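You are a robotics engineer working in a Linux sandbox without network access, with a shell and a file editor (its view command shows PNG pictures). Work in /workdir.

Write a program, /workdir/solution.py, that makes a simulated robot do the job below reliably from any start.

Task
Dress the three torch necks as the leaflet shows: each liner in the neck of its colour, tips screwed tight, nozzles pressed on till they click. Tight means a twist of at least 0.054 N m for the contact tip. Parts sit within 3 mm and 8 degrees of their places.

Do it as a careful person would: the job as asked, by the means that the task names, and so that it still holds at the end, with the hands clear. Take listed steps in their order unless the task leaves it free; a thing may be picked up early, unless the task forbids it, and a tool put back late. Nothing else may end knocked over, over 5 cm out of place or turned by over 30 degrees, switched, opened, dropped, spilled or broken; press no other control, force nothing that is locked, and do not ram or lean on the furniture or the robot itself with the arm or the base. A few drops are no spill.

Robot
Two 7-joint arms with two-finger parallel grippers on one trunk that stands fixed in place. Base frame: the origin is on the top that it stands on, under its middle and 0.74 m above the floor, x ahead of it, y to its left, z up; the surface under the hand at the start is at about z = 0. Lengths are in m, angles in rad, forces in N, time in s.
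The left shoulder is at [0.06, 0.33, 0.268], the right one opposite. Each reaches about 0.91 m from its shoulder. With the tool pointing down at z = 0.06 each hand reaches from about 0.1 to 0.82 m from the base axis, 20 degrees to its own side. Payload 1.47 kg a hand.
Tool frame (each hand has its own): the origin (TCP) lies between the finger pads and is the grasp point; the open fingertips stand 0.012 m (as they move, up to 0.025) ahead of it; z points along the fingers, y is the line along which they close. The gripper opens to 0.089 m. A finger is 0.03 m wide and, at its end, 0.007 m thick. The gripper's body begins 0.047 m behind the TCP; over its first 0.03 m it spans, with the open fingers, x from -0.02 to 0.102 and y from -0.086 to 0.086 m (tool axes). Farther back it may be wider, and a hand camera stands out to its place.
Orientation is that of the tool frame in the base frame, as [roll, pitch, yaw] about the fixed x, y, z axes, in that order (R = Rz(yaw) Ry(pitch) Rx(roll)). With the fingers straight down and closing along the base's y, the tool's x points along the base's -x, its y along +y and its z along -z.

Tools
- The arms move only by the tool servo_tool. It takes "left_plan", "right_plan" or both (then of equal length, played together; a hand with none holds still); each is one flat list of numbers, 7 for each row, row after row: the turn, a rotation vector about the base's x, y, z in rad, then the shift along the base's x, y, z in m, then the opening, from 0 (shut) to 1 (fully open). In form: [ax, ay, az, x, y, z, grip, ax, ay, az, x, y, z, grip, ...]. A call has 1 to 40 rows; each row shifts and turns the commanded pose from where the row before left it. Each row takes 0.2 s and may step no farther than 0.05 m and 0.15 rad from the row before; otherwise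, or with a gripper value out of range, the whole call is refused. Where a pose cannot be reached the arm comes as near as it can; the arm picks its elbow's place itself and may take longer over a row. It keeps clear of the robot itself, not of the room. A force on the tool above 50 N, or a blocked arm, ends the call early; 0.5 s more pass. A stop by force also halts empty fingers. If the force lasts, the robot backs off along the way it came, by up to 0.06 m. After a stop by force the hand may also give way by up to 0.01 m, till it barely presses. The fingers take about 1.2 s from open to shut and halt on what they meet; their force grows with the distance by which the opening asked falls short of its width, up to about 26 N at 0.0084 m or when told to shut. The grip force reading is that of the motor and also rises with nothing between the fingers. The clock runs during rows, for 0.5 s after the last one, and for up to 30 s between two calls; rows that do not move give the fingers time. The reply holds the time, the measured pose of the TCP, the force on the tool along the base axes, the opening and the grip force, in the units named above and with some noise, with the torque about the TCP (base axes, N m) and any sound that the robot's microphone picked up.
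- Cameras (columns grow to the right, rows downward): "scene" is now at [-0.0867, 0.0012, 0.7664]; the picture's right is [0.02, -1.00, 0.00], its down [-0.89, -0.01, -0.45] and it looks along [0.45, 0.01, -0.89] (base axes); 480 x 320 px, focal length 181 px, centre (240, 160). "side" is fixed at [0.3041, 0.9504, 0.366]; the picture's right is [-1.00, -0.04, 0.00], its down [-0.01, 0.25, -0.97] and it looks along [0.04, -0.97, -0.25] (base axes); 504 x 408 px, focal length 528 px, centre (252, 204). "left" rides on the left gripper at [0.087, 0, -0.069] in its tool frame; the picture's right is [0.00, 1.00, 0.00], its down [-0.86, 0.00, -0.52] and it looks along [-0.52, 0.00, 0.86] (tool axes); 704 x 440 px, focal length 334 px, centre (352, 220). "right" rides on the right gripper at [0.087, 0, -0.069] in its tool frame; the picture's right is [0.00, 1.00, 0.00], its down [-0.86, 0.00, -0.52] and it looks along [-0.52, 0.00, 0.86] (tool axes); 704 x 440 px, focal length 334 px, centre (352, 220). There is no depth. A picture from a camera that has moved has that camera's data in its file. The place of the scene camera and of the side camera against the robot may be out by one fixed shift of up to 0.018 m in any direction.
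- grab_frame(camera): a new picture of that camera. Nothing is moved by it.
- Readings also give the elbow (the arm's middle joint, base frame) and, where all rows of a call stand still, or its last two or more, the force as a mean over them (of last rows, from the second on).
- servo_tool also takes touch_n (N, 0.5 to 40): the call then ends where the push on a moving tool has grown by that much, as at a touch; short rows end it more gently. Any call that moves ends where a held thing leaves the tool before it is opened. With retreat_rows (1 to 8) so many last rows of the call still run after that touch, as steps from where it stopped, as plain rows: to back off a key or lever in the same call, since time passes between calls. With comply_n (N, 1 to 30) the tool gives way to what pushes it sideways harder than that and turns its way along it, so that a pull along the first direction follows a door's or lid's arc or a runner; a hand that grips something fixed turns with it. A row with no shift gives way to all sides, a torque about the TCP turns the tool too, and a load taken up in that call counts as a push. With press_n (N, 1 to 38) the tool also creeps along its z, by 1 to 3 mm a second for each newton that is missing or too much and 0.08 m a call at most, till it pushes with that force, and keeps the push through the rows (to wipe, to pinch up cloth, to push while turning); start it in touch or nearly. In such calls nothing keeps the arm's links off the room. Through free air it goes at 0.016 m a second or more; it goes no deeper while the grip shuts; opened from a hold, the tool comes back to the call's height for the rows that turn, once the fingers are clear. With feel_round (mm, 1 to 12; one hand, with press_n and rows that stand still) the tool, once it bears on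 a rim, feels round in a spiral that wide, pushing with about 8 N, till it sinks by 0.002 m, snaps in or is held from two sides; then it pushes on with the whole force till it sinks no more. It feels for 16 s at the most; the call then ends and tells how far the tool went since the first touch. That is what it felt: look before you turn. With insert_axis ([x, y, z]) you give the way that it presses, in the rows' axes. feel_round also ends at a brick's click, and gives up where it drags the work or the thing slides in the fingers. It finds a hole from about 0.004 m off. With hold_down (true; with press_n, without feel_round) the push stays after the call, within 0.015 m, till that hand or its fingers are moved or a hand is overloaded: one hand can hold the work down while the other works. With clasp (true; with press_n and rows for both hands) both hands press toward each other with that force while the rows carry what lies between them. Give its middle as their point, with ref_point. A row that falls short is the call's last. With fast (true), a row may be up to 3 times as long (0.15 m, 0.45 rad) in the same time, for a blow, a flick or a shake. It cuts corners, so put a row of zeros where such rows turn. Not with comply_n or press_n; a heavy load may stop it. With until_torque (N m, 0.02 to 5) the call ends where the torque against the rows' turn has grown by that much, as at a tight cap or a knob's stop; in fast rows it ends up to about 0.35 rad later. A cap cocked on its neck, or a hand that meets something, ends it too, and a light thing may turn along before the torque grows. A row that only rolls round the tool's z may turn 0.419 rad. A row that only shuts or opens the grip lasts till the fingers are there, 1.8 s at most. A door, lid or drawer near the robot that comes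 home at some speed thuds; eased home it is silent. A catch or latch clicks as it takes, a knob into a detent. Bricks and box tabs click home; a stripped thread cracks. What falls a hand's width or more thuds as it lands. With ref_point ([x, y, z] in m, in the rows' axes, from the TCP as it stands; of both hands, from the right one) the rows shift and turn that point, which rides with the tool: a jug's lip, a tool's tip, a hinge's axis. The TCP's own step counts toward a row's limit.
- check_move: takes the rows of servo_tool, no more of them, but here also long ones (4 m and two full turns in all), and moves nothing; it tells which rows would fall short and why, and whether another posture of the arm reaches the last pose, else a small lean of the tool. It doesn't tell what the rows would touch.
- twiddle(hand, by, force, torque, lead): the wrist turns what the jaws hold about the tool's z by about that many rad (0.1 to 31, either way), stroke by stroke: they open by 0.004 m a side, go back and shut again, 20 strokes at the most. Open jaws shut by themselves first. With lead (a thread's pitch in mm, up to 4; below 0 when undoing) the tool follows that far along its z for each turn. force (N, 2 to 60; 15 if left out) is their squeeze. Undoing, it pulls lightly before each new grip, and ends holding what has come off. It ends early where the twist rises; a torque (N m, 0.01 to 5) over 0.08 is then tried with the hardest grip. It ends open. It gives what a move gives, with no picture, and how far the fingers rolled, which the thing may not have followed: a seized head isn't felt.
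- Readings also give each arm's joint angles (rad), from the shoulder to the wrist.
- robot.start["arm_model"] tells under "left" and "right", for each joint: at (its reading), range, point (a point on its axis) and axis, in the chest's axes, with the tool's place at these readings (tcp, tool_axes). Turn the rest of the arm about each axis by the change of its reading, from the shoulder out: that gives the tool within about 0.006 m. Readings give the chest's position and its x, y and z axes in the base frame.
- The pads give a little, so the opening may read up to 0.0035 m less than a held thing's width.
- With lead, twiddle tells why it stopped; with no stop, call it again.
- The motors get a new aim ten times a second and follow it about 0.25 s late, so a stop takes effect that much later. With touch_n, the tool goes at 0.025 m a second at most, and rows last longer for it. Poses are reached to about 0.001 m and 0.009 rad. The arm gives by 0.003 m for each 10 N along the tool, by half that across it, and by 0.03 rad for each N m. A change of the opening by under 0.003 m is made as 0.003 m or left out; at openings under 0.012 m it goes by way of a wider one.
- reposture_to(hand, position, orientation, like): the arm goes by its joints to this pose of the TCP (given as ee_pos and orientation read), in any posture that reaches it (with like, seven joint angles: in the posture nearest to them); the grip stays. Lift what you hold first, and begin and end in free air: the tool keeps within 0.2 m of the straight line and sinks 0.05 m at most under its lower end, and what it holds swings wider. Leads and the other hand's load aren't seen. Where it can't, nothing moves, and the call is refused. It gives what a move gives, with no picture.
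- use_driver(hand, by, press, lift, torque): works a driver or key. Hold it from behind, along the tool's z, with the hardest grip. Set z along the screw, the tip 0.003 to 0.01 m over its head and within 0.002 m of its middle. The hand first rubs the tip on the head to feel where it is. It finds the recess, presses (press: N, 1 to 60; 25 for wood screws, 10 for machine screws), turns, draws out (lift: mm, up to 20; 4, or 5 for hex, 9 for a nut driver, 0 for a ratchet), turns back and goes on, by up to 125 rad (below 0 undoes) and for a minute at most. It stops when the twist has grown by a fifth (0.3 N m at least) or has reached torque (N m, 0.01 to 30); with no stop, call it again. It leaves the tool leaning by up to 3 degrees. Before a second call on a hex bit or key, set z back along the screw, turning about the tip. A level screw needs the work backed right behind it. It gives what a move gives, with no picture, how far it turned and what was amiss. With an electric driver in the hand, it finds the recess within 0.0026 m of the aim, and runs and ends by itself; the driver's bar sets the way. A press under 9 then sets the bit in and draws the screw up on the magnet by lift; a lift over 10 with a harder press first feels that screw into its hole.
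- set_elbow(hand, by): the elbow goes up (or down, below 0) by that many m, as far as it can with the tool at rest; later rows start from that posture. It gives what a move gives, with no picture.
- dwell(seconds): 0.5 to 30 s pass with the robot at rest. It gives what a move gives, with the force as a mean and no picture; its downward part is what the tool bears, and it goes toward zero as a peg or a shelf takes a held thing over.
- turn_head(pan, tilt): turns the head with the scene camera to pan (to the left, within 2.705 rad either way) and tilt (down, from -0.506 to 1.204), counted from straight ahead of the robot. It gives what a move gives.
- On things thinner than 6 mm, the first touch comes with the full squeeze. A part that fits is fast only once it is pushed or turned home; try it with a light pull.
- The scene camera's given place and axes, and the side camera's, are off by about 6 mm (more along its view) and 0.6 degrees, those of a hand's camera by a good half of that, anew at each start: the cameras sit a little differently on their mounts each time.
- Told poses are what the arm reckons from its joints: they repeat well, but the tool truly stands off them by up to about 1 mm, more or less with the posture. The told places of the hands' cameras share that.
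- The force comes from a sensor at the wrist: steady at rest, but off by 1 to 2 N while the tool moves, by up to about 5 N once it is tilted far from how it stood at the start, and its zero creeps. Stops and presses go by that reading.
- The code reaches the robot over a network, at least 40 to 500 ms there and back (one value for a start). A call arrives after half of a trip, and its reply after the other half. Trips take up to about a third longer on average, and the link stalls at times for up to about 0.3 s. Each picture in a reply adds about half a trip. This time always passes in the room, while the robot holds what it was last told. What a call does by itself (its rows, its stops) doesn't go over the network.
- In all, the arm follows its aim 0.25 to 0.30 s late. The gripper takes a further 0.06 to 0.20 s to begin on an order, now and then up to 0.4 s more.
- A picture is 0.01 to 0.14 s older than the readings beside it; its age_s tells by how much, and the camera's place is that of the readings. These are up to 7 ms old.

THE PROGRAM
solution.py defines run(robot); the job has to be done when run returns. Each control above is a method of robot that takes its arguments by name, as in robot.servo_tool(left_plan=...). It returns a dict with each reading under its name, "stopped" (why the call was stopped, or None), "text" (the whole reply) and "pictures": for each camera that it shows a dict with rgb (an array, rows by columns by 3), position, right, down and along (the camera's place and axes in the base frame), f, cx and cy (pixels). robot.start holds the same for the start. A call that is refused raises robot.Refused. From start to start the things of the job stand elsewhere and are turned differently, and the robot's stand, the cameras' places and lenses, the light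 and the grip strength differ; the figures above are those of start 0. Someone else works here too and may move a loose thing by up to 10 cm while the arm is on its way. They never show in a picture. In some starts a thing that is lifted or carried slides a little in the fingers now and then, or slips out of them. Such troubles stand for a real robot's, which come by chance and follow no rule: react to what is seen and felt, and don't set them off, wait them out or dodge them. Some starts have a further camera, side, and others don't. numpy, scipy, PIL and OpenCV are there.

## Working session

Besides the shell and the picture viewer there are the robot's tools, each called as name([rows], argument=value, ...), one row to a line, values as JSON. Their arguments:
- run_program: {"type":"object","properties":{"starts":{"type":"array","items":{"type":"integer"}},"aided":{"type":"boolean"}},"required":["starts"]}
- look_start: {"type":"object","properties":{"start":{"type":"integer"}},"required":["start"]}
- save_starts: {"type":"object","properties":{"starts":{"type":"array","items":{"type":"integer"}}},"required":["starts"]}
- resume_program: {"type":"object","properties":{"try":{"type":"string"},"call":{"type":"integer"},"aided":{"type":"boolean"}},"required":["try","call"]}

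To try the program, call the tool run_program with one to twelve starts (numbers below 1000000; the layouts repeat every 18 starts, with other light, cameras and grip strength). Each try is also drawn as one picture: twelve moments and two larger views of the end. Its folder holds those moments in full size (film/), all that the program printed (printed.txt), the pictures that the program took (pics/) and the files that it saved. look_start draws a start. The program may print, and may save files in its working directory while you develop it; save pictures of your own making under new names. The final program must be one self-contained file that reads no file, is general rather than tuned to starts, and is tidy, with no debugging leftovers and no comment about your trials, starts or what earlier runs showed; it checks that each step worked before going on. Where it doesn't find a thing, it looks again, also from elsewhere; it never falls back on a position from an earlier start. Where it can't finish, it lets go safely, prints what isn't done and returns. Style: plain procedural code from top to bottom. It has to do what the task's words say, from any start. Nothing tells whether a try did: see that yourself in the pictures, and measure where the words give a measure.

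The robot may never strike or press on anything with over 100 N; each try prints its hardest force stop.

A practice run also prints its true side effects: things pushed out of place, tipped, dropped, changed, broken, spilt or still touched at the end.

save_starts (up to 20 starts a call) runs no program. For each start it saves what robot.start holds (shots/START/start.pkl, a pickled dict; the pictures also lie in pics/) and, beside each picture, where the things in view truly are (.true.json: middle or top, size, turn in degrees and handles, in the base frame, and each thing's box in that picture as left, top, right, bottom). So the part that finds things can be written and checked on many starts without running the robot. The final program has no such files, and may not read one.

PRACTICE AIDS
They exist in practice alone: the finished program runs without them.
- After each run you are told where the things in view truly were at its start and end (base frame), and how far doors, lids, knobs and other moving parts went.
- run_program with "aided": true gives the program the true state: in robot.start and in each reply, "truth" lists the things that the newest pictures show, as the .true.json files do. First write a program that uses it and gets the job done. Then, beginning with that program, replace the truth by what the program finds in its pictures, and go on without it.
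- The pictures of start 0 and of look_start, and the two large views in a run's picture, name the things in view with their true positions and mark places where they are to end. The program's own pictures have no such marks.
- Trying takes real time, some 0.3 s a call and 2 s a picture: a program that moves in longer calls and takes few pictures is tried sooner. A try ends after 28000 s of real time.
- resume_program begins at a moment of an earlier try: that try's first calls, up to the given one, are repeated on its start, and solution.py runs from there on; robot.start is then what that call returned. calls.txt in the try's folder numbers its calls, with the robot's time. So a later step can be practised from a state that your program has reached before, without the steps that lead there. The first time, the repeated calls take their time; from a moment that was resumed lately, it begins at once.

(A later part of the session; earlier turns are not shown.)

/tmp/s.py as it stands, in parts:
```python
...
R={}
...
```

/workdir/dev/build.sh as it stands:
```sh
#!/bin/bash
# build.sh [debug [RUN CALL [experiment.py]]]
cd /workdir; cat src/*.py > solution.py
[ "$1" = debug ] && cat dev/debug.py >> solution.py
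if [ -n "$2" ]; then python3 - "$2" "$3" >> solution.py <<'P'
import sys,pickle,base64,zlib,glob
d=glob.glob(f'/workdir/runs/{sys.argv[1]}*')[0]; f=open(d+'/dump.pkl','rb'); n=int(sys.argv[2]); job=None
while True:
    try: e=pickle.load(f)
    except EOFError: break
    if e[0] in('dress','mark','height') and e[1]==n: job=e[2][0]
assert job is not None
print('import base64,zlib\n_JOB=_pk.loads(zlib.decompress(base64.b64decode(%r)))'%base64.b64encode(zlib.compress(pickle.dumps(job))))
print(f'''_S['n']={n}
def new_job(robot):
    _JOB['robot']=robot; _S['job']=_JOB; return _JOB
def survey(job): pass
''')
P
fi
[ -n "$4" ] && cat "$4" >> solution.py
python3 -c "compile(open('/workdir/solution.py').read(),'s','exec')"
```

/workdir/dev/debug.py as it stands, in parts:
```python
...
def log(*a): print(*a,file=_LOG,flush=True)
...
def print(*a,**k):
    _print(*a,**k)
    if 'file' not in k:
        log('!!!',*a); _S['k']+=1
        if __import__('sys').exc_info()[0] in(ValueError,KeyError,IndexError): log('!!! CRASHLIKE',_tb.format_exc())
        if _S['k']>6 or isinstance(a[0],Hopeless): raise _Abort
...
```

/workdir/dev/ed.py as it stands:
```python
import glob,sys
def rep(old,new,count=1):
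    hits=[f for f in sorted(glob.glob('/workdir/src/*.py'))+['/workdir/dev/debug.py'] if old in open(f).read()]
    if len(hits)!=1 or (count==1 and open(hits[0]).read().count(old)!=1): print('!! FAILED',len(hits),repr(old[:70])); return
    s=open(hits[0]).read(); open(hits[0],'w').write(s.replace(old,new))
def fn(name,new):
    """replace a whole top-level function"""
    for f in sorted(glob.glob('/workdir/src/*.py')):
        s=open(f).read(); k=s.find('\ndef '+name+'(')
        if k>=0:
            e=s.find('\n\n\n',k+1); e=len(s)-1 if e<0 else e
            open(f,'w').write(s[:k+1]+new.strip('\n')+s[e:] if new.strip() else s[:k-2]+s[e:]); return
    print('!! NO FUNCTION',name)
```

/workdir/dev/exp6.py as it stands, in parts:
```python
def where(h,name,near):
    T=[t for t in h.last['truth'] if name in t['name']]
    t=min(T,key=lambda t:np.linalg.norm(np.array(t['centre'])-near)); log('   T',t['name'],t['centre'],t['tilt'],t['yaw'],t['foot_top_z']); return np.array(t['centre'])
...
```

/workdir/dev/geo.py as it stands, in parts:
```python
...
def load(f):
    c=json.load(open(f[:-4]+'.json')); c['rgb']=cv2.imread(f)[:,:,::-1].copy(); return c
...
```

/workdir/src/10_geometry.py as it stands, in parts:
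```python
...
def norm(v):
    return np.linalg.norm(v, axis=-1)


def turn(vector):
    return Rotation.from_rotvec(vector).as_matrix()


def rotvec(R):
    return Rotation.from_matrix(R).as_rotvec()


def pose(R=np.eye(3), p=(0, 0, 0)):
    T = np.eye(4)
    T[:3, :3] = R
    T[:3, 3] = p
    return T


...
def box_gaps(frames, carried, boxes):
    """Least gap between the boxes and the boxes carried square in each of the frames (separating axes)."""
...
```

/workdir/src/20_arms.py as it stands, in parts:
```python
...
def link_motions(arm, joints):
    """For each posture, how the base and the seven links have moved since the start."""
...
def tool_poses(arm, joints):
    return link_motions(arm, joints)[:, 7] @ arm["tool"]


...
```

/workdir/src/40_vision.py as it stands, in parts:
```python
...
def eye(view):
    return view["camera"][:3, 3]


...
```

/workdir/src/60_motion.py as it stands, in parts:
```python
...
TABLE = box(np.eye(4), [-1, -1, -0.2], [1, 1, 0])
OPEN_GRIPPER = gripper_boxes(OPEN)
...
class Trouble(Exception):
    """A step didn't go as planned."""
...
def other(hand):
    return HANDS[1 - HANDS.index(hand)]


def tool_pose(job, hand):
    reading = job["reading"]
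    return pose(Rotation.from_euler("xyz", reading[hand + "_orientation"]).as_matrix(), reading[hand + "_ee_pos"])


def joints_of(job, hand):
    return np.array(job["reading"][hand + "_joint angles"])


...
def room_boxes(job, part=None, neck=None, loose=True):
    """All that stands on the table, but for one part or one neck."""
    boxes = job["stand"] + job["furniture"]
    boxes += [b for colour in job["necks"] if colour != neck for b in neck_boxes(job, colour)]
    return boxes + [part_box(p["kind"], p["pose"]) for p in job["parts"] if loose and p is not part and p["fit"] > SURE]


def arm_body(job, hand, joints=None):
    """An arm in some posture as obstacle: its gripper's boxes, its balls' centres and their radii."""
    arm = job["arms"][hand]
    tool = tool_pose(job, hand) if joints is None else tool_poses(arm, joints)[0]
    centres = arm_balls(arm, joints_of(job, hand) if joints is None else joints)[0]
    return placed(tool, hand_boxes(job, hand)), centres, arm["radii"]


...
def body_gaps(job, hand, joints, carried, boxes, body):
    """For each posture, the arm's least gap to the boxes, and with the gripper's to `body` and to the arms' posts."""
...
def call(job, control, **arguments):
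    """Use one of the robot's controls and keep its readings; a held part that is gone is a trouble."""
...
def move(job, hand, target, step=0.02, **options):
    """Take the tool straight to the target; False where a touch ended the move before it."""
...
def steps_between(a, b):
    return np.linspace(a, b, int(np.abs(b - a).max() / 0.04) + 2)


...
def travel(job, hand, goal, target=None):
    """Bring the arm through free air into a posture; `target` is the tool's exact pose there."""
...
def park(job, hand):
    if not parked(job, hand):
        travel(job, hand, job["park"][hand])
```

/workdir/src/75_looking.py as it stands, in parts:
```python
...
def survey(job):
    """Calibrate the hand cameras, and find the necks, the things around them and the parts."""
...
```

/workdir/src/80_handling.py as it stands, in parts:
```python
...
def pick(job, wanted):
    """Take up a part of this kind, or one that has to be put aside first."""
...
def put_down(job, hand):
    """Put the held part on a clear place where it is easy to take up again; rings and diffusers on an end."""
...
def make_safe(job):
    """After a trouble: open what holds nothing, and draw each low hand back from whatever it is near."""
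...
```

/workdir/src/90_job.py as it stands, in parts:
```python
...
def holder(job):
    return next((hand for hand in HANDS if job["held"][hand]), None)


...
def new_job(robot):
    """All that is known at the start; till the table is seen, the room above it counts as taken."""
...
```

```bash
cd /workdir; grep -E "CASE|CRASH" runs/030*/log.txt | sed 's/  */ /g'; sed -n '/^ *336 /,/^ *345 /p' runs/028_start93/log.txt | sed 's/  */ /g' | cut -c1-200
```

```text
CASE 82_365 right [ 0.39 -0.28 -0.47 2.8 -2.21 -0.9 -0.78] [ 0.82 0.09 -0.17 2.12 -0.74 0.43 -1.55] from 0.02 -> [ 0.72 0.09 -0.07 2.12 -0.74 0.44 -1.54]
CASE 82_374 right [-1.17 -0.5 0.89 0.86 -1.37 -0.59 0.57] [ 0.29 0.01 0.29 1.47 -0.45 0.53 -1.62] from 0.03 -> [ 0.1 0.01 0.48 1.48 -0.45 0.52 -1.62]
CASE 82_376 right [-1.38 -0.41 0.78 0.62 -1.57 -0.49 0.96] [ 0.29 -0.3 0. 2.77 -0. 0.67 1.09] from 0.03 -> [ 0.29 -0.3 0. 2.77 0. 0.67 1.09]
CASE 82_508 left [ 0.62 -0.37 -0.42 2.9 -1.82 -0.89 -0.86] [ 0.83 -0.13 -0.15 2.38 -0.61 0.39 -1.74] from 0.02 -> [ 0.82 -0.13 -0.14 2.38 -0.61 0.39 -1.74]
CASE 82_512 left [-1.33 -0.56 1.7 1.83 -2.48 -0.7 0.38] [ 0.16 -0.19 0.57 2.02 -0.83 0.45 -0.81] from 0.08 -> [ 0.16 -0.19 0.57 2.02 -0.84 0.45 -0.8 ]
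CASE 82_523 left [-0.39 -0.35 0.81 1.97 -1.95 -0.36 2.7 ] [ 0.74 -0.31 0.26 2.49 -0.7 0.33 2.56] from 0.08 -> [ 0.76 -0.31 0.24 2.49 -0.7 0.33 2.56]
CASE 84_358 left [ 0.03 -0.33 0.33 2.56 -1.31 -0.42 -1.15] [ 0.81 -0.18 0. 2.31 0. 1.01 -2.2 ] from 0.02 -> [ 0.74 -0.19 0.07 2.32 0.02 1. -2.22]
CASE 84_363 left [-0.64 -0.54 1.12 1.96 -1.59 -0.52 -0.32] [ 0.81 -0.18 0. 2.31 0. 1.01 -1.41] from 0.04 -> [ 0.79 -0.18 0.02 2.31 0.01 1.01 -1.42]
CASE 84_635 right [ 0.02 -0.38 0.33 2.56 -1.32 -0.39 -1.12] [ 0.39 -0.31 0.17 2.43 -0.66 0.35 -1.65] from 0.03 -> [ 0.39 -0.31 0.17 2.43 -0.67 0.35 -1.65]
CASE 84_671 left [ 0.52 -0.04 0.18 1.05 0.49 1.56 0.56] [1.22 0.61 0. 1.64 0.16 0.82 0.49] from 0.31 -> [1.2 0.61 0.02 1.64 0.15 0.82 0.49]
CASE 87_424 right [ 0.52 -0.04 0.16 2.56 -1.28 -0.37 -0.66] [ 0.55 -0.24 0.07 2.55 -0.64 0.34 -1.54] from 0.02 -> [ 0.56 -0.24 0.07 2.55 -0.65 0.34 -1.53]
CASE 88_478 right [-0.69 0.23 0.22 1.76 -0.23 2.21 0.5 ] [ 0.19 0.8 0.46 1.46 -0.45 3.01 0.99] from 0.02 -> REF
CASE 88_646 right [ 0.49 -0.42 -0.44 2.66 -2.38 -0.96 -0.41] [ 0.72 -0.28 -0.16 2.39 -0.8 0.41 -1.66] from 0.04 -> [ 0.71 -0.28 -0.15 2.4 -0.8 0.4 -1.65]
CASE 88_650 right [-1.17 -0.57 1.37 1.88 -2.44 -0.67 0.28] [ 0.15 -0.33 0.46 2.14 -0.81 0.5 -0.91] from 0.06 -> [ 0.16 -0.33 0.45 2.14 -0.81 0.5 -0.91]
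CASE 89_390 left [-0.38 -0.26 0.52 2.81 -1.85 -1. -0.86] [ 0.57 0.12 0.18 2.09 -0.61 0.41 -1.69] from 0.06 -> [ 0.5 0.12 0.25 2.09 -0.62 0.42 -1.68]
CASE 89_399 left [-1.11 -0.49 0.8 0.85 -1.26 -0.55 1.76] [ 0.31 0.04 0.26 1.42 -0.42 0.55 2.35] from 0.07 -> [ 0.17 0.04 0.4 1.42 -0.44 0.55 2.35]
CASE 89_523 left [ 0.05 -0.27 0.38 2.44 -1.31 -0.39 -1.11] [ 0.51 -0.11 0.18 2.21 -0.66 0.36 -1.64] from 0.02 -> [ 0.46 -0.11 0.23 2.21 -0.66 0.36 -1.63]
CASE 89_662 right [ 0.85 0.16 0.11 2.7 -0.29 -0.49 -1.47] [ 0.99 -0.37 0.11 2.55 0.43 0.22 -2.02] from 0.01 -> [ 1.01 -0.37 0.09 2.55 0.42 0.22 -2.01]
CASE 90_459 right [-0.8 -0.23 0.4 2.75 -2.08 -0.36 1.8 ] [-0.4 -0.22 0.21 2.7 -0.51 0.32 1.32] from 0.06 -> [-0.36 -0.22 0.17 2.7 -0.54 0.33 1.35]
CASE 90_608 right [ 0.52 -0.43 -0.45 2.65 -2.4 -0.95 -0.37] [ 0.81 -0.14 -0.16 2.24 -0.8 0.42 -1.47] from 0.04 -> [ 0.8 -0.14 -0.14 2.24 -0.8 0.42 -1.47]
CASE 91_245 right [-1.54 -0.34 -0.05 2.06 -0.02 1.42 0.02] [-1.28 -1.06 -0.09 2.04 -0.07 1.84 -1.5 ] from 0.05 -> REF
CASE 91_307 left [ 0.26 -0.49 0.26 1.13 -0.59 1.22 -0.17] [-0.07 -1.09 0.37 1.22 -1.02 0.86 -0.47] from 0.02 -> REF
CASE 93_340 right [ 0.04 -0.19 0.37 2.56 -1.26 -0.32 -1.28] [ 0.49 -0.09 0.17 2.34 -0.63 0.36 -1.76] from 0.02 -> [ 0.44 -0.09 0.22 2.34 -0.62 0.36 -1.77]
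CASE 93_421 left [ 0.07 -0.24 0.3 2.52 -1.28 -0.42 -1.13] [ 0.51 -0.1 0.15 2.3 -0.64 0.31 -1.56] from 0.01 -> [ 0.45 -0.1 0.2 2.3 -0.63 0.31 -1.57]
CASE 93_651 left [-0.06 -0.59 0.73 2.64 -1.66 -0.68 -0.01] [ 0.59 -0.2 0.25 2.24 -0.55 0.5 -1.34] from 0.04 -> [ 0.56 -0.2 0.27 2.24 -0.54 0.5 -1.35]
 336 repos l 494.9 [400.6 537.3 295.8] F [0.1, 0.7, 0.2] Tz -0.04 w 0.03 e [ 0.9 -1.1 0.7] [ 1. -3. 1.] 
 337 repos l 497.4 [ 50.1 710.1 340.3] F [0.1, 0.5, 0.2] Tz 0.0 w 0.03 e [1.3 0.3 0.3] [-0. 1. 3.] 
 338 repos r 499.1 [241.1 -75. 189.7] F [-0.4, -2.1, -0.4] Tz -0.04 w 0.012 e [-0.1 -0.4 -0.3] [ 1. -1. -5.] 
 339 repos r 500.9 [436.4 -17. 236.9] F [0.1, -1.8, 0.8] Tz 0.16 w 0.012 e [-0. 0.3 -0.6] [ 3. 2. -1.] 
 340 reposture_to REFUSED it found no way there; nothing moved [ 0.04 -0.19 0.37 2.56 -1.26 -0.32 -1.28] [ 0.49 -0.09 0.17 2.34 -0.63 0.36 -1.76]
 341 servo r 502.0 [472.9 -12.6 247.8] F [0.1, -1.1, 0.6] Tz 0.13 w 0.012 e [-0.4 0.4 -0.8] [-4. 3. 2.] 
 342 servo r 503.0 [491.4 -11.9 249.9] F [0.6, -1.2, 0.8] Tz 0.13 w 0.012 e [0.3 0.4 0.5] [ 4. -1. 3.] 
 343 servo r 504.1 [486.6 -9.5 240.3] F [0.1, -0.9, 1.1] Tz 0.08 w 0.012 e [-0.3 -0.1 0.5] [-1. -3. 1.] 
 344 repos r 505.8 [341.4 35.6 203.6] F [0.2, -0.3, -0.3] Tz -0.01 w 0.012 e [-0.3 0.2 0.2] [ 4. -2. -2.] 
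 345 repos l 508.0 [332.2 658.2 340.4] F [0.0, 0.4, -0.3] Tz -0.01 w 0.03 e [ 1.8 -0.1 0.4] [ 2. -0. 1.] 
```

```bash
cd /workdir; cat > dev/x8.py <<'E'
def _run(robot):
    job=new_job(robot); survey(job)
    for _ in range(4):
        try: pick(job,'ring'); break
        except Trouble: make_safe(job)
    h=holder(job); park(job,other(h)); park(job,h); arm=job['arms'][h]; rnd=np.random.default_rng(1); out=[]
    boxes=room_boxes(job); body=arm_body(job,other(h))
    lo=np.array([-1.2,-.6,-.7,1.5,-2.5,-1.0,-2.5]); hi=np.array([1.2,.3,.7,2.7,2.5,1.0,2.5])
    for k in range(400):
        a=joints_of(job,h)
        for _ in range(3000):
            b=a+rnd.uniform(-1,1,7)*[.6,.3,.4,.5,1.3,1.2,1.3]*rnd.choice([.15,.4,1])
            if k and ((b<np.minimum(lo,a))|(b>np.maximum(hi,a))).any(): continue
            P=steps_between(a,b)
            if min(box_gaps(tool_poses(arm,P),OPEN_GRIPPER,boxes+[TABLE]).min(),body_gaps(job,h,P,OPEN_GRIPPER,boxes,body).min())>.05: break
        else: log('stuck'); break
        T=tool_poses(arm,b)[0]
        try:
            call(job,'reposture_to',hand=h,position=T[:3,3].tolist(),like=b.tolist(),orientation=Rotation.from_matrix(T[:3,:3]).as_euler('xyz').tolist()); why=''
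        except Refusal as e: why=str(e)
        except Slip: break
        out.append((a,b,joints_of(job,h),why,job['reading']['clock'],job['reading']['text']))
    _pk.dump((arm,out),open('probe.pkl','wb'))
E
dev/build.sh debug "" "" dev/x8.py
```

```text
(no output)
```

run_program(starts=[3], aided=true)

```text
start 3: the program ran to its end; ended at 765 s after 445 calls; force stops 0; side effects: neck insulator is still touched; picture: runs/031_start3/film.png
truly, at the start (base frame, m): blue wire liner middle [0.405, 0.2, 0.029], turned -90.0 degrees; insulator ring middle [0.341, 0.164, 0.006], turned -113.0 degrees; gas diffuser middle [0.152, 0.36, 0.007], turned 75.0 degrees; red wire liner middle [0.405, 0.15, 0.029], turned -90.0 degrees; insulator ring middle [0.222, -0.077, 0.006], turned 162.0 degrees; gas diffuser middle [0.195, 0.007, 0.007], turned -133.0 degrees; yellow wire liner middle [0.405, 0.25, 0.029], turned -90.0 degrees; insulator ring middle [0.348, 0.299, 0.006], turned 113.0 degrees; gas diffuser middle [0.172, 0.305, 0.007], turned 117.0 degrees; contact tip middle [0.439, 0.028, 0.006], turned 2.0 degrees; plated nozzle middle [0.106, -0.158, 0.013], turned 6.0 degrees; contact tip middle [0.214, -0.293, 0.006], turned -45.0 degrees; plated nozzle middle [0.457, -0.128, 0.013], turned 109.0 degrees; contact tip middle [0.242, -0.16, 0.006], turned -170.0 degrees; plated nozzle middle [0.426, -0.245, 0.013], turned -23.0 degrees; leaflet middle [0.622, -0.075, 0.133], turned -81.0 degrees
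truly, at the end (base frame, m): blue wire liner middle [0.405, 0.2, 0.029], turned -90.0 degrees; insulator ring middle [0.341, 0.164, 0.006], turned -113.0 degrees; gas diffuser middle [0.152, 0.36, 0.007], turned 75.0 degrees; red wire liner middle [0.405, 0.15, 0.029], turned -90.0 degrees; insulator ring middle [0.482, -0.166, 0.695], turned 75.0 degrees; gas diffuser middle [0.195, 0.007, 0.007], turned -133.0 degrees; yellow wire liner middle [0.405, 0.25, 0.029], turned -90.0 degrees; insulator ring middle [0.348, 0.299, 0.006], turned 113.0 degrees; gas diffuser middle [0.172, 0.305, 0.007], turned 117.0 degrees; contact tip middle [0.439, 0.028, 0.006], turned 2.0 degrees; plated nozzle middle [0.106, -0.158, 0.013], turned 6.0 degrees; contact tip middle [0.214, -0.293, 0.006], turned -45.0 degrees; plated nozzle middle [0.457, -0.128, 0.013], turned 109.0 degrees; contact tip middle [0.242, -0.16, 0.006], turned -170.0 degrees; plated nozzle middle [0.426, -0.245, 0.013], turned -23.0 degrees
```

```bash
cd /workdir; cat > dev/t.py <<'E'
exec(open('dev/load.py').read())
arm,out=pickle.load(open('runs/031_start3/probe.pkl','rb'))
print(len(out),sum(bool(o[3]) for o in out),sum(o[0][5]*o[1][5]<0 for o in out))
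def feat(a,b):
    T=tool_poses(arm,np.linspace(a,b,31)); up=T[:,2,:3]; ang=lambda u,v:np.degrees(np.arccos(np.clip(u@v,-1,1)))
    return 'ends %.0f max %.0f'%(ang(up[0],up[-1]),max(ang(up,up[0]).max(),ang(up,up[-1]).max()))
for a,b,c,why,t,tx in [o for o in out if o[3] or np.abs(o[2]-o[1]).max()>.3][:40]: print(a.round(2),b.round(2),c.round(2) if not why else 'REF',feat(a,b))
print('accepted crossing')
for a,b,c,why,t,tx in [o for o in out if not o[3] and o[0][5]*o[1][5]<0][:20]: print(a.round(2),b.round(2),np.abs(c-b).max().round(2),feat(a,b))
E
python3 dev/t.py | sed 's/  */ /g'
```

```text
400 11 49
[-0.8 -0.36 -0.02 2.15 -0.15 0.16 -2.32] [-1.09 -0.53 0.37 2.56 -0.07 -0.89 -2.05] [-0.31 -0.74 -0.2 2.33 -2.88 0.45 0.39] ends 45 max 45
[-1.1 -0.41 -0.64 1.65 -1.09 0.14 1.27] [-0.56 -0.47 -0.39 1.56 -1.43 -0.74 2.23] REF ends 23 max 25
[-1.16 -0.36 -0.66 1.93 -1.38 0.18 1.7 ] [-0.75 -0.32 -0.33 2.34 -0.68 -0.74 1.86] REF ends 51 max 51
[-0.26 0. -0.49 2.18 -0.17 -0.86 0.67] [-0.19 -0.07 -0.35 2.11 -0.13 0.23 -0.52] REF ends 82 max 82
[-0.26 0.05 -0.49 2.11 -0.05 -0.7 0.63] [-0.25 -0.15 -0.16 2.6 0.61 0.13 0.2 ] REF ends 65 max 65
[-0.95 -0.22 0.01 2.41 -1.06 -0.53 0.61] [-0.85 -0.27 0.02 2.31 -0.25 0.22 -0.3 ] REF ends 28 max 28
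[-0.74 -0.56 -0.22 2.21 -1.12 0.41 1.55] [-0.6 -0.43 0.12 2.67 -0.44 -0.68 1.26] REF ends 26 max 26
[-0.78 -0.52 -0.16 2.28 -1.04 0.48 1.46] [-1.06 -0.32 -0.08 2.06 -1.96 -0.42 0.55] REF ends 86 max 86
[-0.97 -0.6 -0.08 2.07 -1.29 -0.69 1.57] [-0.48 -0.51 -0.06 1.93 -1.54 0.08 2.18] REF ends 28 max 28
[-0.79 -0.3 0. 1.98 -1.07 0.6 1.33] [-0.84 -0.33 -0.01 2.47 -1.74 -0.21 2.02] REF ends 20 max 20
[-0.14 -0.2 0.53 2.53 -1.4 0.84 1.18] [ 0.12 -0.43 0.14 2.12 -0.49 -0.28 0.13] REF ends 49 max 50
[ 0.77 -0.44 -0.24 1.92 -1.6 0.96 -1.18] [ 0.54 -0.22 -0.37 1.75 -2.45 -0.13 -0.79] REF ends 30 max 30
[ 0. -0.54 -0.5 1.82 -0.69 0.48 -1.74] [ 0.08 -0.51 -0.69 2.19 0.6 -0.53 -2.17] [ 0.32 -0.61 -0.78 2.14 0.79 -0.62 -2.48] ends 56 max 56
accepted crossing
[-0.66 -0.33 -0.17 1.7 -1.44 0.07 -1.79] [-0.65 -0.33 -0.17 1.66 -1.33 -0.01 -1.63] 0.03 ends 15 max 15
[-0.73 -0.42 -0.19 1.61 -1.2 -0.02 -2.12] [-0.57 -0.52 -0.09 1.73 -0.76 0.14 -2.47] 0.03 ends 9 max 9
[-0.58 -0.49 -0.13 1.8 -1.07 0. -2.44] [-0.62 -0.58 0.02 1.88 -0.72 -0.13 -1.98] 0.06 ends 39 max 39
[-0.86 -0.25 0.26 2.58 -0.71 -0.17 -1.82] [-0.67 -0.27 0.19 2.39 -0.93 0.1 -2.32] 0.03 ends 39 max 39
[-0.85 -0.34 0.23 2.68 -1.46 0.01 -1.27] [-0.86 -0.34 0.23 2.67 -1.38 -0.05 -1.23] 0.03 ends 7 max 7
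[-0.74 -0.28 0.2 2.66 -1.31 -0.28 -1.27] [-0.6 -0.32 0.21 2.61 -0.93 0.12 -1.14] 0.02 ends 7 max 7
[-0.62 -0.32 0.23 2.61 -0.93 0.11 -1.13] [-0.78 -0.24 0.18 2.68 -1.22 -0.03 -1.25] 0.02 ends 11 max 11
[-0.79 -0.24 0.19 2.68 -1.24 -0.04 -1.24] [-0.77 -0.24 0.13 2.62 -1.23 0.09 -1.27] 0.03 ends 5 max 5
[-0.8 -0.36 -0.02 2.15 -0.15 0.16 -2.32] [-1.09 -0.53 0.37 2.56 -0.07 -0.89 -2.05] 2.81 ends 45 max 45
[-1.16 -0.36 -0.66 1.93 -1.38 0.18 1.7 ] [-1.11 -0.27 -0.66 1.97 -1.16 -0.22 1.23] 0.07 ends 15 max 15
[-0.29 -0.02 -0.39 1.83 0.78 -0.17 1.47] [-0.15 0.02 -0.4 1.78 0.33 0.08 1.94] 0.08 ends 11 max 11
[-0.22 0.01 -0.32 1.78 0.28 0.08 1.99] [-0.35 0.06 -0.29 1.91 0.47 -0.21 1.61] 0.1 ends 14 max 14
[-0.16 0.01 -0.43 2.11 -0.03 -0.96 0.3 ] [ 0.12 -0.29 -0.31 1.87 0.43 0.22 -0.09] 0.01 ends 38 max 38
[ 0.11 -0.29 -0.31 1.87 0.42 0.22 -0.08] [ 0.14 -0.37 -0.23 1.95 0.7 -0.05 -0.53] 0.04 ends 17 max 17
[ 0.09 -0.46 -0.31 1.78 0.5 -0.19 -0.61] [-0.13 -0.48 -0.26 1.71 0.57 0.1 -0.58] 0.01 ends 8 max 8
[-0.13 -0.48 -0.26 1.71 0.56 0.1 -0.57] [ 0.07 -0.41 -0.25 1.54 0.53 -0.35 -0.1 ] 0.09 ends 39 max 39
[ 0.01 -0.39 -0.16 1.64 0.53 -0.06 -0.25] [-0.05 -0.39 -0.11 1.65 0.73 0.09 -0.25] 0.02 ends 11 max 11
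[-0.32 -0.5 -0.49 1.88 -0.41 0.64 0.36] [-0.15 -0.23 -0.59 1.84 -0.96 -0.53 0.2 ] 0.03 ends 64 max 64
[-0.26 -0.32 -0.46 1.89 -0.44 -0.43 0.3 ] [-0.42 -0.14 -0.49 2.22 -0.53 0.15 0.72] 0.03 ends 60 max 60
[-0.45 -0.14 -0.46 2.22 -0.53 0.14 0.73] [-0.65 -0.2 -0.48 2.21 -0.83 -0.09 0.55] 0.04 ends 24 max 24
```

```bash
cd /workdir; cat > dev/t.py <<'E'
exec(open('dev/load.py').read())
arm,out=pickle.load(open('runs/031_start3/probe.pkl','rb'))
def feat(a,b):
    s=np.linspace(0,1,31); T=tool_poses(arm,np.linspace(a,b,31)); R=T[:,:3,:3]; P=T[:,:3,3]
    w=rotvec(R[-1]@R[0].T); S=turn(np.outer(s,w))@R[0]; od=norm(rotvec(R@S.transpose(0,2,1))).max()
    pd=norm(P-np.linspace(P[0],P[-1],31)).max()
    up=T[:,2,:3]; ang=lambda u,v:np.arccos(np.clip(u@v,-1,1))
    tilt=np.arccos(-R[:,2,2])
    # track the straight line
    q=a.copy()
    for k in range(1,31):
        G=pose(S[k],P[0]+s[k]*(P[-1]-P[0]))
        for _ in range(3):
            M=link_motions(arm,q); t=M[0,7]@arm['tool']; e=np.r_[G[:3,3]-t[:3,3],.3*rotvec(G[:3,:3]@t[:3,:3].T)]
            ax=np.einsum('kij,kj->ki',M[0,:7,:3,:3],arm['axes']); pt=np.einsum('kij,kj->ki',M[0,:7,:3,:3],arm['points'])+M[0,:7,:3,3]
            J=np.hstack([np.cross(ax,t[:3,3]-pt),.3*ax]); q=q+J@np.linalg.solve(J.T@J+1e-4*np.eye(6),e)
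    return [od,pd,(ang(up,up[0])+ang(up,up[-1])).max()-ang(up[0],up[-1]),tilt.max()-max(tilt[0],tilt[-1]),norm(b-a),np.abs(b-a).max(),abs(b-a)[5],np.abs(q-b).max()]
F=np.array([feat(o[0],o[1]) for o in out]); ref=np.array([bool(o[3]) for o in out]); cr=np.array([o[0][5]*o[1][5]<0 for o in out])
print('od pd updev tiltexcess norm max dq6 track')
print(F[ref].round(2)); print('acc percentiles'); print(np.percentile(F[~ref],[50,90,97,100],axis=0).round(2))
k=np.where(cr&~ref)[0]; k=k[np.argsort(-F[k,6])][:14]
for i in k: print(out[i][0].round(2),out[i][1].round(2),np.abs(out[i][2]-out[i][1]).max().round(2),F[i].round(2))
E
python3 dev/t.py | sed 's/  */ /g'
```

```text
od pd updev tiltexcess norm max dq6 track
[[0.18 0.1 0.04 0.02 1.48 0.96 0.88 1.33]
 [0.11 0.09 0.02 0. 1.34 0.92 0.92 0.04]
 [0.15 0.03 0.01 0. 1.62 1.19 1.08 2.72]
 [0.09 0.05 0. 0. 1.3 0.83 0.83 0.35]
 [0.15 0.04 0.03 0. 1.44 0.91 0.74 3.24]
 [0.14 0.07 0.03 0. 1.45 1.09 1.09 0.47]
 [0.06 0.05 0.12 0.13 1.62 0.91 0.9 0.15]
 [0.06 0.01 0.01 0. 1.14 0.77 0.77 0.51]
 [0.14 0.04 0.05 0.03 1.36 0.81 0.81 0.71]
 [0.31 0.11 0.27 0. 1.91 1.12 1.12 1.62]
 [0.19 0.06 0.17 0.2 1.49 1.09 1.09 0.56]]
acc percentiles
[[0. 0. 0. 0. 0.29 0.19 0.12 0.05]
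 [0.04 0.02 0. 0. 0.81 0.52 0.42 0.28]
 [0.13 0.05 0.02 0. 1.41 1.1 0.78 0.53]
 [0.26 0.09 0.41 0.03 1.84 1.29 1.18 1.87]]
[-0.16 0.01 -0.43 2.11 -0.03 -0.96 0.3 ] [ 0.12 -0.29 -0.31 1.87 0.43 0.22 -0.09] 0.01 [0.14 0.05 0. 0. 1.41 1.18 1.18 0.71]
[-0.32 -0.5 -0.49 1.88 -0.41 0.64 0.36] [-0.15 -0.23 -0.59 1.84 -0.96 -0.53 0.2 ] 0.03 [0.09 0.06 0.02 0. 1.35 1.18 1.18 0.1 ]
[-0.73 -0.49 -0.21 2.3 -0.84 -0.93 -0.66] [-0.39 -0.58 -0.14 2.43 0.29 0.18 -0.05] 0.02 [0.1 0.08 0.01 0. 1.74 1.14 1.11 0.26]
[-0.18 -0.1 -0.59 1.92 0.47 -0.14 -0.03] [-0.04 -0.27 -0.58 2.18 -0.37 0.97 0.88] 0.04 [0.24 0.07 0.05 0. 1.7 1.11 1.11 0.91]
[-0.8 -0.36 -0.02 2.15 -0.15 0.16 -2.32] [-1.09 -0.53 0.37 2.56 -0.07 -0.89 -2.05] 2.81 [0.03 0.02 0. 0. 1.27 1.05 1.05 0.26]
[ 0. -0.54 -0.5 1.82 -0.69 0.48 -1.74] [ 0.08 -0.51 -0.69 2.19 0.6 -0.53 -2.17] 0.31 [0.26 0.08 0.02 0.02 1.74 1.29 1.01 1.18]
[-0.73 -0.47 0.02 2. -1.3 -0.22 1.59] [-1.04 -0.54 -0.07 2.28 -0.73 0.79 1.02] 0.01 [0.16 0.08 0.01 0. 1.37 1.01 1.01 0.44]
[-0.25 -0.5 0.08 1.98 -1.98 0.39 0.61] [-0.47 -0.33 0.27 2.41 -2.27 -0.57 -0.26] 0.01 [0.17 0.07 0.1 0. 1.43 0.96 0.96 0.76]
[-0.49 -0.56 0.06 2.46 -0.53 -0.45 0.56] [-0.06 -0.26 0.12 2.37 0.01 0.44 1.11] 0.01 [0.1 0.05 0.03 0. 1.29 0.88 0.88 0.14]
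[-0.79 -0.3 0. 1.98 -1.07 0.6 1.33] [-0.38 -0.57 0.09 2.34 -0.5 -0.25 0.46] 0.1 [0.16 0.06 0.01 0. 1.47 0.86 0.85 0.75]
[ 0.32 -0.61 -0.78 2.14 0.79 -0.62 -2.48] [-0.13 -0.47 -0.67 2.52 0.5 0.22 -1.69] 0.03 [0.15 0.05 0. 0. 1.34 0.84 0.84 1.87]
[-0.87 -0.35 -0.37 2.4 -1.24 -0.35 0.74] [-1.01 -0.39 -0.12 2.26 -1.16 0.39 1.59] 0.01 [0.07 0.01 0. 0. 1.18 0.85 0.74 0.79]
[-0.05 -0.3 -0.36 2.68 0.43 0.56 -0.24] [-0.08 -0.52 -0.02 2.29 -0.82 -0.02 -1.32] 0.02 [0.18 0.09 0.41 0. 1.84 1.25 0.58 0.15]
[-0.26 -0.32 -0.46 1.89 -0.44 -0.43 0.3 ] [-0.42 -0.14 -0.49 2.22 -0.53 0.15 0.72] 0.03 [0.06 0.05 0.01 0. 0.83 0.57 0.57 0.6 ]
```

```bash
cd /workdir; cat > dev/t.py <<'E'
exec(open('dev/ed.py').read())
fn('follow_route','''
def stops_between(a, b):
    """Postures to stop in; closer ones where the wrist is about straight, as long steps go astray there."""
    straight = min(a[5], b[5]) < 0.3 and max(a[5], b[5]) > -0.3
    count = np.abs(b - a).max() / 0.3 if straight else np.abs(b - a)[:6].max() / 0.9
    return list(np.linspace(a, b, int(count) + 2)[1:])


def follow_route(job, hand, route, target=None):
    """Take the arm through these postures; `target` is the tool's exact pose in the last."""
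    arm, job["goal"][hand] = job["arms"][hand], route[-1]
    stops = [stop for a, b in zip(route, route[1:]) if norm(b - a) > 0.01 for stop in stops_between(a, b)]

    def keep_to(joints):
        if job["reading"]["stopped"] or np.abs(joints_of(job, hand) - joints)[:4].max() > 1.0:
            job["aim"][hand] = tool_pose(job, hand)
            raise Trouble(f"the {hand} arm didn't keep to its way")

    for count, joints in enumerate(stops or route[-1:], 1):
        T = target if target is not None and count >= len(stops) else tool_poses(arm, joints)[0]
        before, job["aim"][hand] = dict(job["aim"]), T
        try:
            call(job, "reposture_to", hand=hand, position=T[:3, 3].tolist(), like=joints.tolist(),
                 orientation=Rotation.from_matrix(T[:3, :3]).as_euler("xyz").tolist())
        except Refusal:
            job["aim"] = before
            for step in np.linspace(joints_of(job, hand), joints, 4)[1:-1]:
                move(job, hand, tool_poses(arm, step)[0], 0.03)
                keep_to(step)
            move(job, hand, T, 0.03)
        keep_to(joints)
''')
E
python3 dev/t.py
cat > dev/x8.py <<'E'
def _run(robot):
    job=new_job(robot); survey(job)
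    for _ in range(4):
        try: pick(job,'ring'); break
        except Trouble: make_safe(job)
    h=holder(job); park(job,other(h)); park(job,h); arm=job['arms'][h]; rnd=np.random.default_rng(1)
    boxes=room_boxes(job); body=arm_body(job,other(h))
    for k in range(70):
        for _ in range(3000):
            b=rnd.uniform([-.6,-.5,-.6,2.2,-2.5,-1.1,-2.5],[.6,.2,.6,2.9,2.5,-.2,2.5]) if k%2 else rnd.uniform([-.5,-.4,0,1.8,-.2,.5,-2.8],[1.2,.3,0,2.7,.2,1.2,2.8])
            P=b[None]
            if min(box_gaps(tool_poses(arm,P),OPEN_GRIPPER,boxes+[TABLE]).min(),body_gaps(job,h,P,OPEN_GRIPPER,boxes,body).min())>.04: break
        log('LEG',k,b.round(2))
        try: travel(job,h,b)
        except Slip: break
        except Trouble as e: log('!!!',e)
    put_down(job,h)
E
dev/build.sh debug "" "" dev/x8.py
```

```text
(no output)
```

run_program(starts=[3], aided=true)

```text
start 3: the program ran to its end; ended at 1022 s after 638 calls; force stops 0; side effects: none; picture: runs/032_start3/film.png
truly, at the start (base frame, m): blue wire liner middle [0.405, 0.2, 0.029], turned -90.0 degrees; insulator ring middle [0.341, 0.164, 0.006], turned -113.0 degrees; gas diffuser middle [0.152, 0.36, 0.007], turned 75.0 degrees; red wire liner middle [0.405, 0.15, 0.029], turned -90.0 degrees; insulator ring middle [0.222, -0.077, 0.006], turned 162.0 degrees; gas diffuser middle [0.195, 0.007, 0.007], turned -133.0 degrees; yellow wire liner middle [0.405, 0.25, 0.029], turned -90.0 degrees; insulator ring middle [0.348, 0.299, 0.006], turned 113.0 degrees; gas diffuser middle [0.172, 0.305, 0.007], turned 117.0 degrees; contact tip middle [0.439, 0.028, 0.006], turned 2.0 degrees; plated nozzle middle [0.106, -0.158, 0.013], turned 6.0 degrees;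 contact tip middle [0.214, -0.293, 0.006], turned -45.0 degrees; plated nozzle middle [0.457, -0.128, 0.013], turned 109.0 degrees; contact tip middle [0.242, -0.16, 0.006], turned -170.0 degrees; plated nozzle middle [0.426, -0.245, 0.013], turned -23.0 degrees; leaflet middle [0.622, -0.075, 0.133], turned -81.0 degrees
truly, at the end (base frame, m): blue wire liner middle [0.405, 0.2, 0.029], turned -90.0 degrees; insulator ring middle [0.341, 0.164, 0.006], turned -113.0 degrees; gas diffuser middle [0.152, 0.36, 0.007], turned 75.0 degrees; red wire liner middle [0.405, 0.15, 0.029], turned -90.0 degrees; insulator ring middle [0.358, -0.329, 0.012], turned -113.0 degrees; gas diffuser middle [0.195, 0.007, 0.007], turned -133.0 degrees; yellow wire liner middle [0.405, 0.25, 0.029], turned -90.0 degrees; insulator ring middle [0.348, 0.299, 0.006], turned 113.0 degrees; gas diffuser middle [0.172, 0.305, 0.007], turned 117.0 degrees; contact tip middle [0.439, 0.028, 0.006], turned 2.0 degrees; plated nozzle middle [0.106, -0.158, 0.013], turned 6.0 degrees; contact tip middle [0.214, -0.293, 0.006], turned -45.0 degrees; plated nozzle middle [0.457, -0.128, 0.013], turned 109.0 degrees; contact tip middle [0.242, -0.16, 0.006], turned -170.0 degrees; plated nozzle middle [0.426, -0.245, 0.013], turned -23.0 degrees; leaflet middle [0.622, -0.075, 0.133], turned -81.0 degrees
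```

```bash
cd /workdir; f=runs/032*/log.txt; grep -c LEG $f; grep -c repos $f; grep -E "REFUSED|!!!|array" $f | sed 's/  */ /g; s/array//g; s/ F .* e / /' | cut -c1-220 | head -70
```

```text
70
612
necks {'blue': ([339.7, 36.3]), 'red': ([339. , -48.7]), 'yellow': ([ 340.2, -135.6])}
 86 repos r 164.6 [567.6 -48.7 337.8] [ 0.7 -1.8 -1.6] [-2. 2. 1.] (([ 0.59, -0.1 , 0.04, 2.31, 0.78, -0.1 , -1.98]), ([ 0.44, -0.1 , 0.2 , 2.3 , 0.86, -0.09, -2.04])) 
 114 repos r 211.1 [ 624.3 -440. 291. ] [ 0.1 -0.6 -0. ] [ 0. -1. 4.] (([ 0.04, -0.05, -0.1 , 2.31, 1.01, -0.06, 1.22]), ([-0.13, -0.05, 0.07, 2.3 , 1.02, -0.06, 1.21])) 
 115 repos r 212.4 [ 585.7 -466.2 247.2] [-0.4 -1.2 -2. ] [ 2. 0. -4.] (([ 0.05, -0.03, -0.08, 2.39, 1.23, -0.22, 1.39]), ([-0.13, -0.03, 0.11, 2.37, 1.3 , -0.22, 1.33])) 
 116 repos r 214.6 [ 527.1 -486.4 202.9] [-0.3 0.3 -0.1] [-2. -3. 3.] (([ 0.05, -0.02, -0.04, 2.45, 1.53, -0.38, 1.47]), ([-0.14, -0.01, 0.15, 2.44, 1.57, -0.37, 1.44])) 
 117 repos r 216.0 [ 448.8 -497.1 159.3] [-0.7 0.4 -0.4] [0. 3. 1.] (([ 0.07, 0.01, -0.03, 2.5 , 1.84, -0.53, 1.55]), ([-0.14, 0.01, 0.18, 2.5 , 1.84, -0.53, 1.55])) 
 131 repos r 236.7 [ 523.4 -247. 153.4] [-0.2 -0.3 -0.5] [ 1. 1. -1.] (([ 0.28, -0.03, 0.14, 2.54, 1.43, -0.17, 0.77]), ([ 0.19, -0.02, 0.24, 2.5 , 1.61, -0.17, 0.59])) 
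 138 repos r 247.2 [ 622.1 -330.2 279.2] [ 0.2 -0.5 0.3] [ 1. -5. 1.] (([ 0. , -0.03, -0.08, 2.12, 0.6 , 0.61, -0.82]), ([-0.16, -0.03, 0.08, 2.12, 0.6 , 0.61, -0.82])) 
 139 repos r 249.4 [ 595.5 -410.8 295.2] [ 0.3 1.3 -0.6] [-2. 1. -0.] (([-0.07, -0.04, -0.15, 2.02, 0.28, 0.83, -0.97]), ([-0.26, -0.04, 0.04, 2.02, 0.3 , 0.83, -0.98])) 
 140 repos r 250.9 [ 541.5 -514.7 316.6] [-0.2 0.7 -0.3] [4. 2. 3.] (([-0.15, -0.06, -0.22, 1.92, -0.01, 1.05, -1.14]), ([-0.37, -0.06, 0. , 1.92, 0. , 1.05, -1.15])) 
 146 repos r 260.5 [ 597.7 -409.7 252. ] [-0.1 0.9 -0.4] [-1. -2. 5.] (([ 0.05, -0.1 , -0.22, 2.5 , -0.13, -0.09, 0.44]), ([ 0.13, -0.1 , -0.34, 2.49, -0.3 , -0.08, 0.58])) 
 155 repos r 273.9 [ 537.4 -438.4 138.8] [ 0.3 -0.5 0.4] [ 3. 1. -4.] (([ 0.12, 0.02, -0.33, 2.42, -0.23, 0.37, 0.25]), ([-0.06, 0.02, -0.16, 2.43, -0.25, 0.37, 0.26])) 
 156 repos r 275.3 [ 514.4 -457. 130.8] [ 0.3 -0.3 0.5] [ 0. -0. 2.] (([ 0.09, 0.05, -0.33, 2.33, -0.18, 0.61, -0.05]), ([-0.13, 0.05, -0.11, 2.33, -0.2 , 0.61, -0.03])) 
 166 repos r 290.3 [521.1 -9.9 253.8] [-0.3 1.1 -0.9] [ 0. -1. 2.] (([ 0.19, -0.03, 0.3 , 2.43, -0.62, -0.16, 1.28]), ([ 0.34, -0.03, 0.14, 2.42, -0.7 , -0.15, 1.35])) 
 201 repos r 347.7 [486.4 -15.7 325.4] [0.2 0.2 0.2] [-1. 2. -4.] (([ 0.56, -0.04, 0.4 , 2.54, 0.86, -0.77, 0.86]), ([ 0.33, -0.05, 0.62, 2.55, 0.84, -0.76, 0.88])) 
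 202 repos r 349.1 [524.6 -9.7 323.7] [ 0.7 -0.2 -0.5] [ 3. 2. -0.] (([ 0.5 , -0.04, 0.32, 2.45, 0.71, -0.51, 1. ]), ([ 0.3 , -0.05, 0.52, 2.45, 0.7 , -0.51, 1.01])) 
 203 repos r 350.6 [557.2 -20. 324.9] [ 0.2 -0.5 0.5] [-3. -4. -1.] (([ 0.44, -0.04, 0.27, 2.35, 0.69, -0.26, 1.01]), ([ 0.27, -0.05, 0.41, 2.36, 0.57, -0.25, 1.13])) 
 218 repos r 374.0 [ 546.1 -516.3 135.7] [ 0.8 -0.5 0.4] [-0. -3. -1.] (([-0.22, 0.12, -0.15, 2.58, -0.03, -0.27, -1.34]), ([-0.4 , 0.12, 0.06, 2.58, 0.12, -0.27, -1.48])) 
 223 repos r 381.5 [ 584.7 -298.3 182.6] [ 0.7 3.2 -0.4] [1. 6. 5.] (([-0.22, -0.01, 0.3 , 2.53, 0.08, -0.05, -2.03]), ([ 0.02, -0.01, 0.04, 2.53, 0.06, -0.06, -2.01])) 
 241 repos r 411.2 [ 616.4 -357.2 279.8] [-0. -0.5 0.2] [-3. 1. -0.] (([ 0.33, -0.06, -0.3 , 2.18, -0.76, 0.56, -2.18]), ([ 0.17, -0.06, -0.14, 2.18, -0.74, 0.55, -2.19])) 
 242 repos r 412.7 [ 576.8 -326. 262.9] [-0.8 0.3 -0.1] [ 0. -2. 1.] (([ 0.38, -0.08, -0.26, 2.14, -0.49, 0.82, -2.31]), ([ 0.19, -0.07, -0.07, 2.13, -0.47, 0.82, -2.32])) 
 246 repos r 418.9 [ 652.5 -288.2 311. ] [ 0.2 -0.4 0. ] [ 3. -1. 0.] (([ 0.09, -0.04, -0.04, 2.18, -1. , 0.24, -1.58]), ([-0.08, -0.04, 0.13, 2.18, -0.99, 0.24, -1.59])) 
 247 repos r 420.4 [ 645.2 -251.8 310.3] [-0.5 -1. 0.6] [-1. -3. 1.] (([ 0.04, -0.02, -0.05, 2.2 , -1.29, -0.04, -1.27]), ([-0.18, -0.02, 0.17, 2.21, -1.25, -0.04, -1.3 ])) 
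 248 repos r 421.9 [ 607.6 -211.4 291.4] [-0.6 0.3 -0.2] [ 1. -2. 2.] (([ 0.02, -0.01, -0.08, 2.25, -1.48, -0.32, -1.05]), ([-0.27, -0.01, 0.22, 2.24, -1.51, -0.32, -1.02])) 
 249 repos r 423.6 [ 540.5 -184.8 264.3] [-1. -0.3 0.1] [-1. 4. 0.] (([-0.01, 0. , -0.1 , 2.26, -1.78, -0.6 , -0.72]), ([-0.37, 0. , 0.26, 2.27, -1.78, -0.6 , -0.73])) 
 250 repos r 425.4 [ 452.2 -179. 240. ] [-0.3 -0.1 -0. ] [-1. -2. 3.] (([-0.04, 0.02, -0.13, 2.3 , -2.03, -0.88, -0.45]), ([-0.47, 0.02, 0.3 , 2.3 , -2.04, -0.88, -0.44])) 
 255 repos r 433.1 [ 592.6 -259.8 223.8] [ 0.2 -0.3 0.6] [ 0. -5. 1.] (([-0.33, -0.06, 0.35, 2.4 , -1.09, 0.04, 0.26]), ([-0.13, -0.05, 0.16, 2.4 , -1.11, 0.05, 0.27])) 
 345 repos r 574.1 [ 599.2 -178.5 256.2] [-0.3 0.3 0.5] [-0. -3. 2.] (([-0.09, -0.01, 0.18, 2.38, -1.02, -0.21, 0.53]), ([ 0.07, -0.01, 0.01, 2.37, -1.04, -0.21, 0.55])) 
 346 repos r 575.6 [ 602.5 -164.8 274.2] [ 0.6 -0.9 2.7] [-2. -5. -0.] (([-0.06, -0.05, 0.22, 2.37, -0.83, -0.1 , 0.78]), ([ 0.15, -0.04, 0.01, 2.36, -0.9 , -0.09, 0.85])) 
 366 repos r 605.1 [ 632.4 -300.6 293.1] [0.2 0.2 0.5] [ 2. -1. -4.] (([ 0.2 , -0.05, -0.14, 2.15, -0.1 , 0.46, 0.66]), ([ 0.04, -0.05, 0.01, 2.15, -0.09, 0.46, 0.65])) 
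 367 repos r 606.5 [ 612.2 -287.9 265.8] [-0.3 0. -0.1] [ 1. -3. -0.] (([ 0.21, -0.02, -0.16, 2.12, 0.18, 0.62, 0.64]), ([ 0.05, -0.02, 0. , 2.12, 0.19, 0.62, 0.64])) 
 377 repos r 621.1 [ 581.2 -183.9 284.9] [ 0.7 -1.3 0.5] [-1. 1. -4.] (([ 0.24, -0.15, -0.08, 2.52, -0.53, -0.19, -0.47]), ([ 0.19, -0.14, -0.06, 2.5 , -0.69, -0.2 , -0.32])) 
 417 repos r 681.1 [ 557.4 -482.7 239.6] [-0.2 0.2 -0.4] [-0. -2. 2.] (([-0.42, 0.02, 0.16, 2.04, -0.15, 0.88, 1.34]), ([-0.26, 0.02, 0. , 2.04, -0.14, 0.89, 1.34])) 
 448 repos r 729.5 [392.2 83.5 333.9] [-0.6 -0.5 0.1] [-0. 4. -2.] (([ 0.68, -0.05, 0.16, 1.88, 0.18, 1.03, -1.81]), ([ 0.84, -0.05, 0. , 1.88, 0.16, 1.03, -1.81])) 
 467 repos r 758.8 [ 502.3 -590.1 283.4] [-0.3 -0.1 -0.9] [ 2. -2. -1.] (([-0.12, -0.25, -0.23, 2.56, 0.89, -0.18, 0.23]), ([-0.12, -0.24, -0.21, 2.52, 1.06, -0.18, 0.07])) 
 485 repos r 787.0 [449.8 169.7 351.7] [ 2.4 -2.4 0.6] [ 0. -7. -7.] (([ 0.5 , 0.04, 0.38, 2.16, -0.16, -0.04, 1.24]), ([ 0.68, 0.03, 0.23, 2.16, -0.04, -0.04, 1.15])) 
 494 repos r 801.0 [ 626.9 -398.3 367.1] [ 0.3 0.2 -0.6] [ 2. -1. -0.] (([ 0.32, -0.17, -0.28, 2.34, 0.84, -0.19, -0.93]), ([ 0.33, -0.17, -0.27, 2.31, 1.01, -0.18, -1.1 ])) 
 523 repos r 844.9 [ 600.7 -517.1 273.7] [ 0. -1.8 0.1] [-6. 0. 1.] (([-0.27, -0.04, -0.04, 2.42, 0.12, -0.13, -0.65]), ([-0.29, -0.04, 0.02, 2.42, 0.31, -0.13, -0.81])) 
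 524 repos r 846.6 [ 590.6 -528.9 286.3] [2.8 5.7 0.9] [-5. 3. 14.] (([-0.48, -0.07, 0.19, 2.47, 0.26, -0.24, -1.03]), ([-0.32, -0.06, 0.03, 2.46, 0.36, -0.25, -1.11])) 
 610 repos r 978.0 [ 558.1 -422.6 176.8] [-0.1 0.1 0.2] [ 2. -1. 1.] (([ 0.01, -0.04, -0.21, 2.41, 0.39, 0.35, -2.22]), ([-0.17, -0.03, -0.03, 2.41, 0.4 , 0.35, -2.23])) 
 611 repos r 979.4 [ 524. -430.3 175.5] [ 0. 0.2 -0.1] [ 4. 1. -2.] (([-0.02, -0.06, -0.23, 2.35, 0.21, 0.63, -2.3 ]), ([-0.24, -0.06, -0.01, 2.35, 0.22, 0.63, -2.31])) 
 617 repos r 988.4 [ 557.1 -483.4 197.7] [-0.3 0. 0.2] [ 1. -3. -0.] (([-0.29, -0.05, -0.01, 2.4 , 0.59, 0.3 , -0.93]), ([-0.14, -0.05, -0.16, 2.4 , 0.56, 0.3 , -0.91])) 
 618 repos r 989.9 [ 559.1 -503.8 201.7] [-0.3 -0.3 0.3] [-4. 1. -2.] (([-0.3 , -0.04, 0. , 2.42, 0.68, 0.18, -0.62]), ([-0.11, -0.04, -0.19, 2.42, 0.66, 0.18, -0.61])) 
 619 repos r 991.3 [ 554.7 -526.3 204.5] [-0.2 0.1 0.1] [-2. 2. -2.] (([-0.3 , -0.04, 0.01, 2.44, 0.77, 0.06, -0.31]), ([-0.08, -0.04, -0.22, 2.44, 0.77, 0.05, -0.31])) 
 620 repos r 992.8 [ 544.5 -550.4 207.5] [0.6 0.5 1.1] [-5. -2. 1.] (([-0.31, -0.03, 0.02, 2.46, 0.88, -0.07, -0.02]), ([-0.05, -0.03, -0.24, 2.46, 0.87, -0.07, -0.02])) 
 621 repos r 994.2 [ 526. -575.2 207.7] [-0. 0.3 0.2] [-2. 3. 1.] (([-0.29, -0.01, 0.01, 2.46, 1.09, -0.19, 0.18]), ([-0.02, -0.02, -0.27, 2.49, 0.97, -0.19, 0.28])) 
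 622 repos r 995.7 [ 501. -598.9 208. ] [-0.6 0. 0.1] [-2. -0. -2.] (([-0.28, -0.01, -0. , 2.51, 1.09, -0.32, 0.58]), ([ 0. , -0.01, -0.3 , 2.51, 1.08, -0.31, 0.58])) 
 623 repos r 997.2 [ 470.9 -620. 208.9] [-0.3 -0.2 0.7] [ 1. -2. -3.] (([-0.28, -0. , -0.01, 2.53, 1.19, -0.44, 0.87]), ([ 0.03, -0. , -0.32, 2.53, 1.18, -0.44, 0.88])) 
 624 repos r 998.6 [ 435.6 -636.4 209. ] [0.2 0.3 0.1] [-1. -2. -5.] (([-0.28, 0. , -0.01, 2.55, 1.29, -0.56, 1.18]), ([ 0.06, 0. , -0.35, 2.55, 1.29, -0.56, 1.17])) 
 625 repos r 1000.1 [ 395.4 -648.3 210.8] [0. 0.5 0.2] [-5. 0. 0.] (([-0.27, 0.01, -0.01, 2.57, 1.38, -0.69, 1.48]), ([ 0.09, 0.01, -0.38, 2.57, 1.39, -0.68, 1.47])) 
 626 repos r 1001.7 [ 352.2 -655.1 214. ] [-0.1 0.1 0. ] [ 1. -1. -0.] (([-0.27, 0.02, -0.01, 2.59, 1.49, -0.81, 1.76]), ([ 0.12, 0.02, -0.4 , 2.59, 1.49, -0.8 , 1.77])) 
 627 repos r 1003.3 [ 307.2 -655.1 219.8] [-0.5 0.3 0.3] [-2. -1. 0.] (([-0.27, 0.02, -0.01, 2.62, 1.59, -0.94, 2.07]), ([ 0.15, 0.03, -0.43, 2.62, 1.6 , -0.93, 2.07])) 
```

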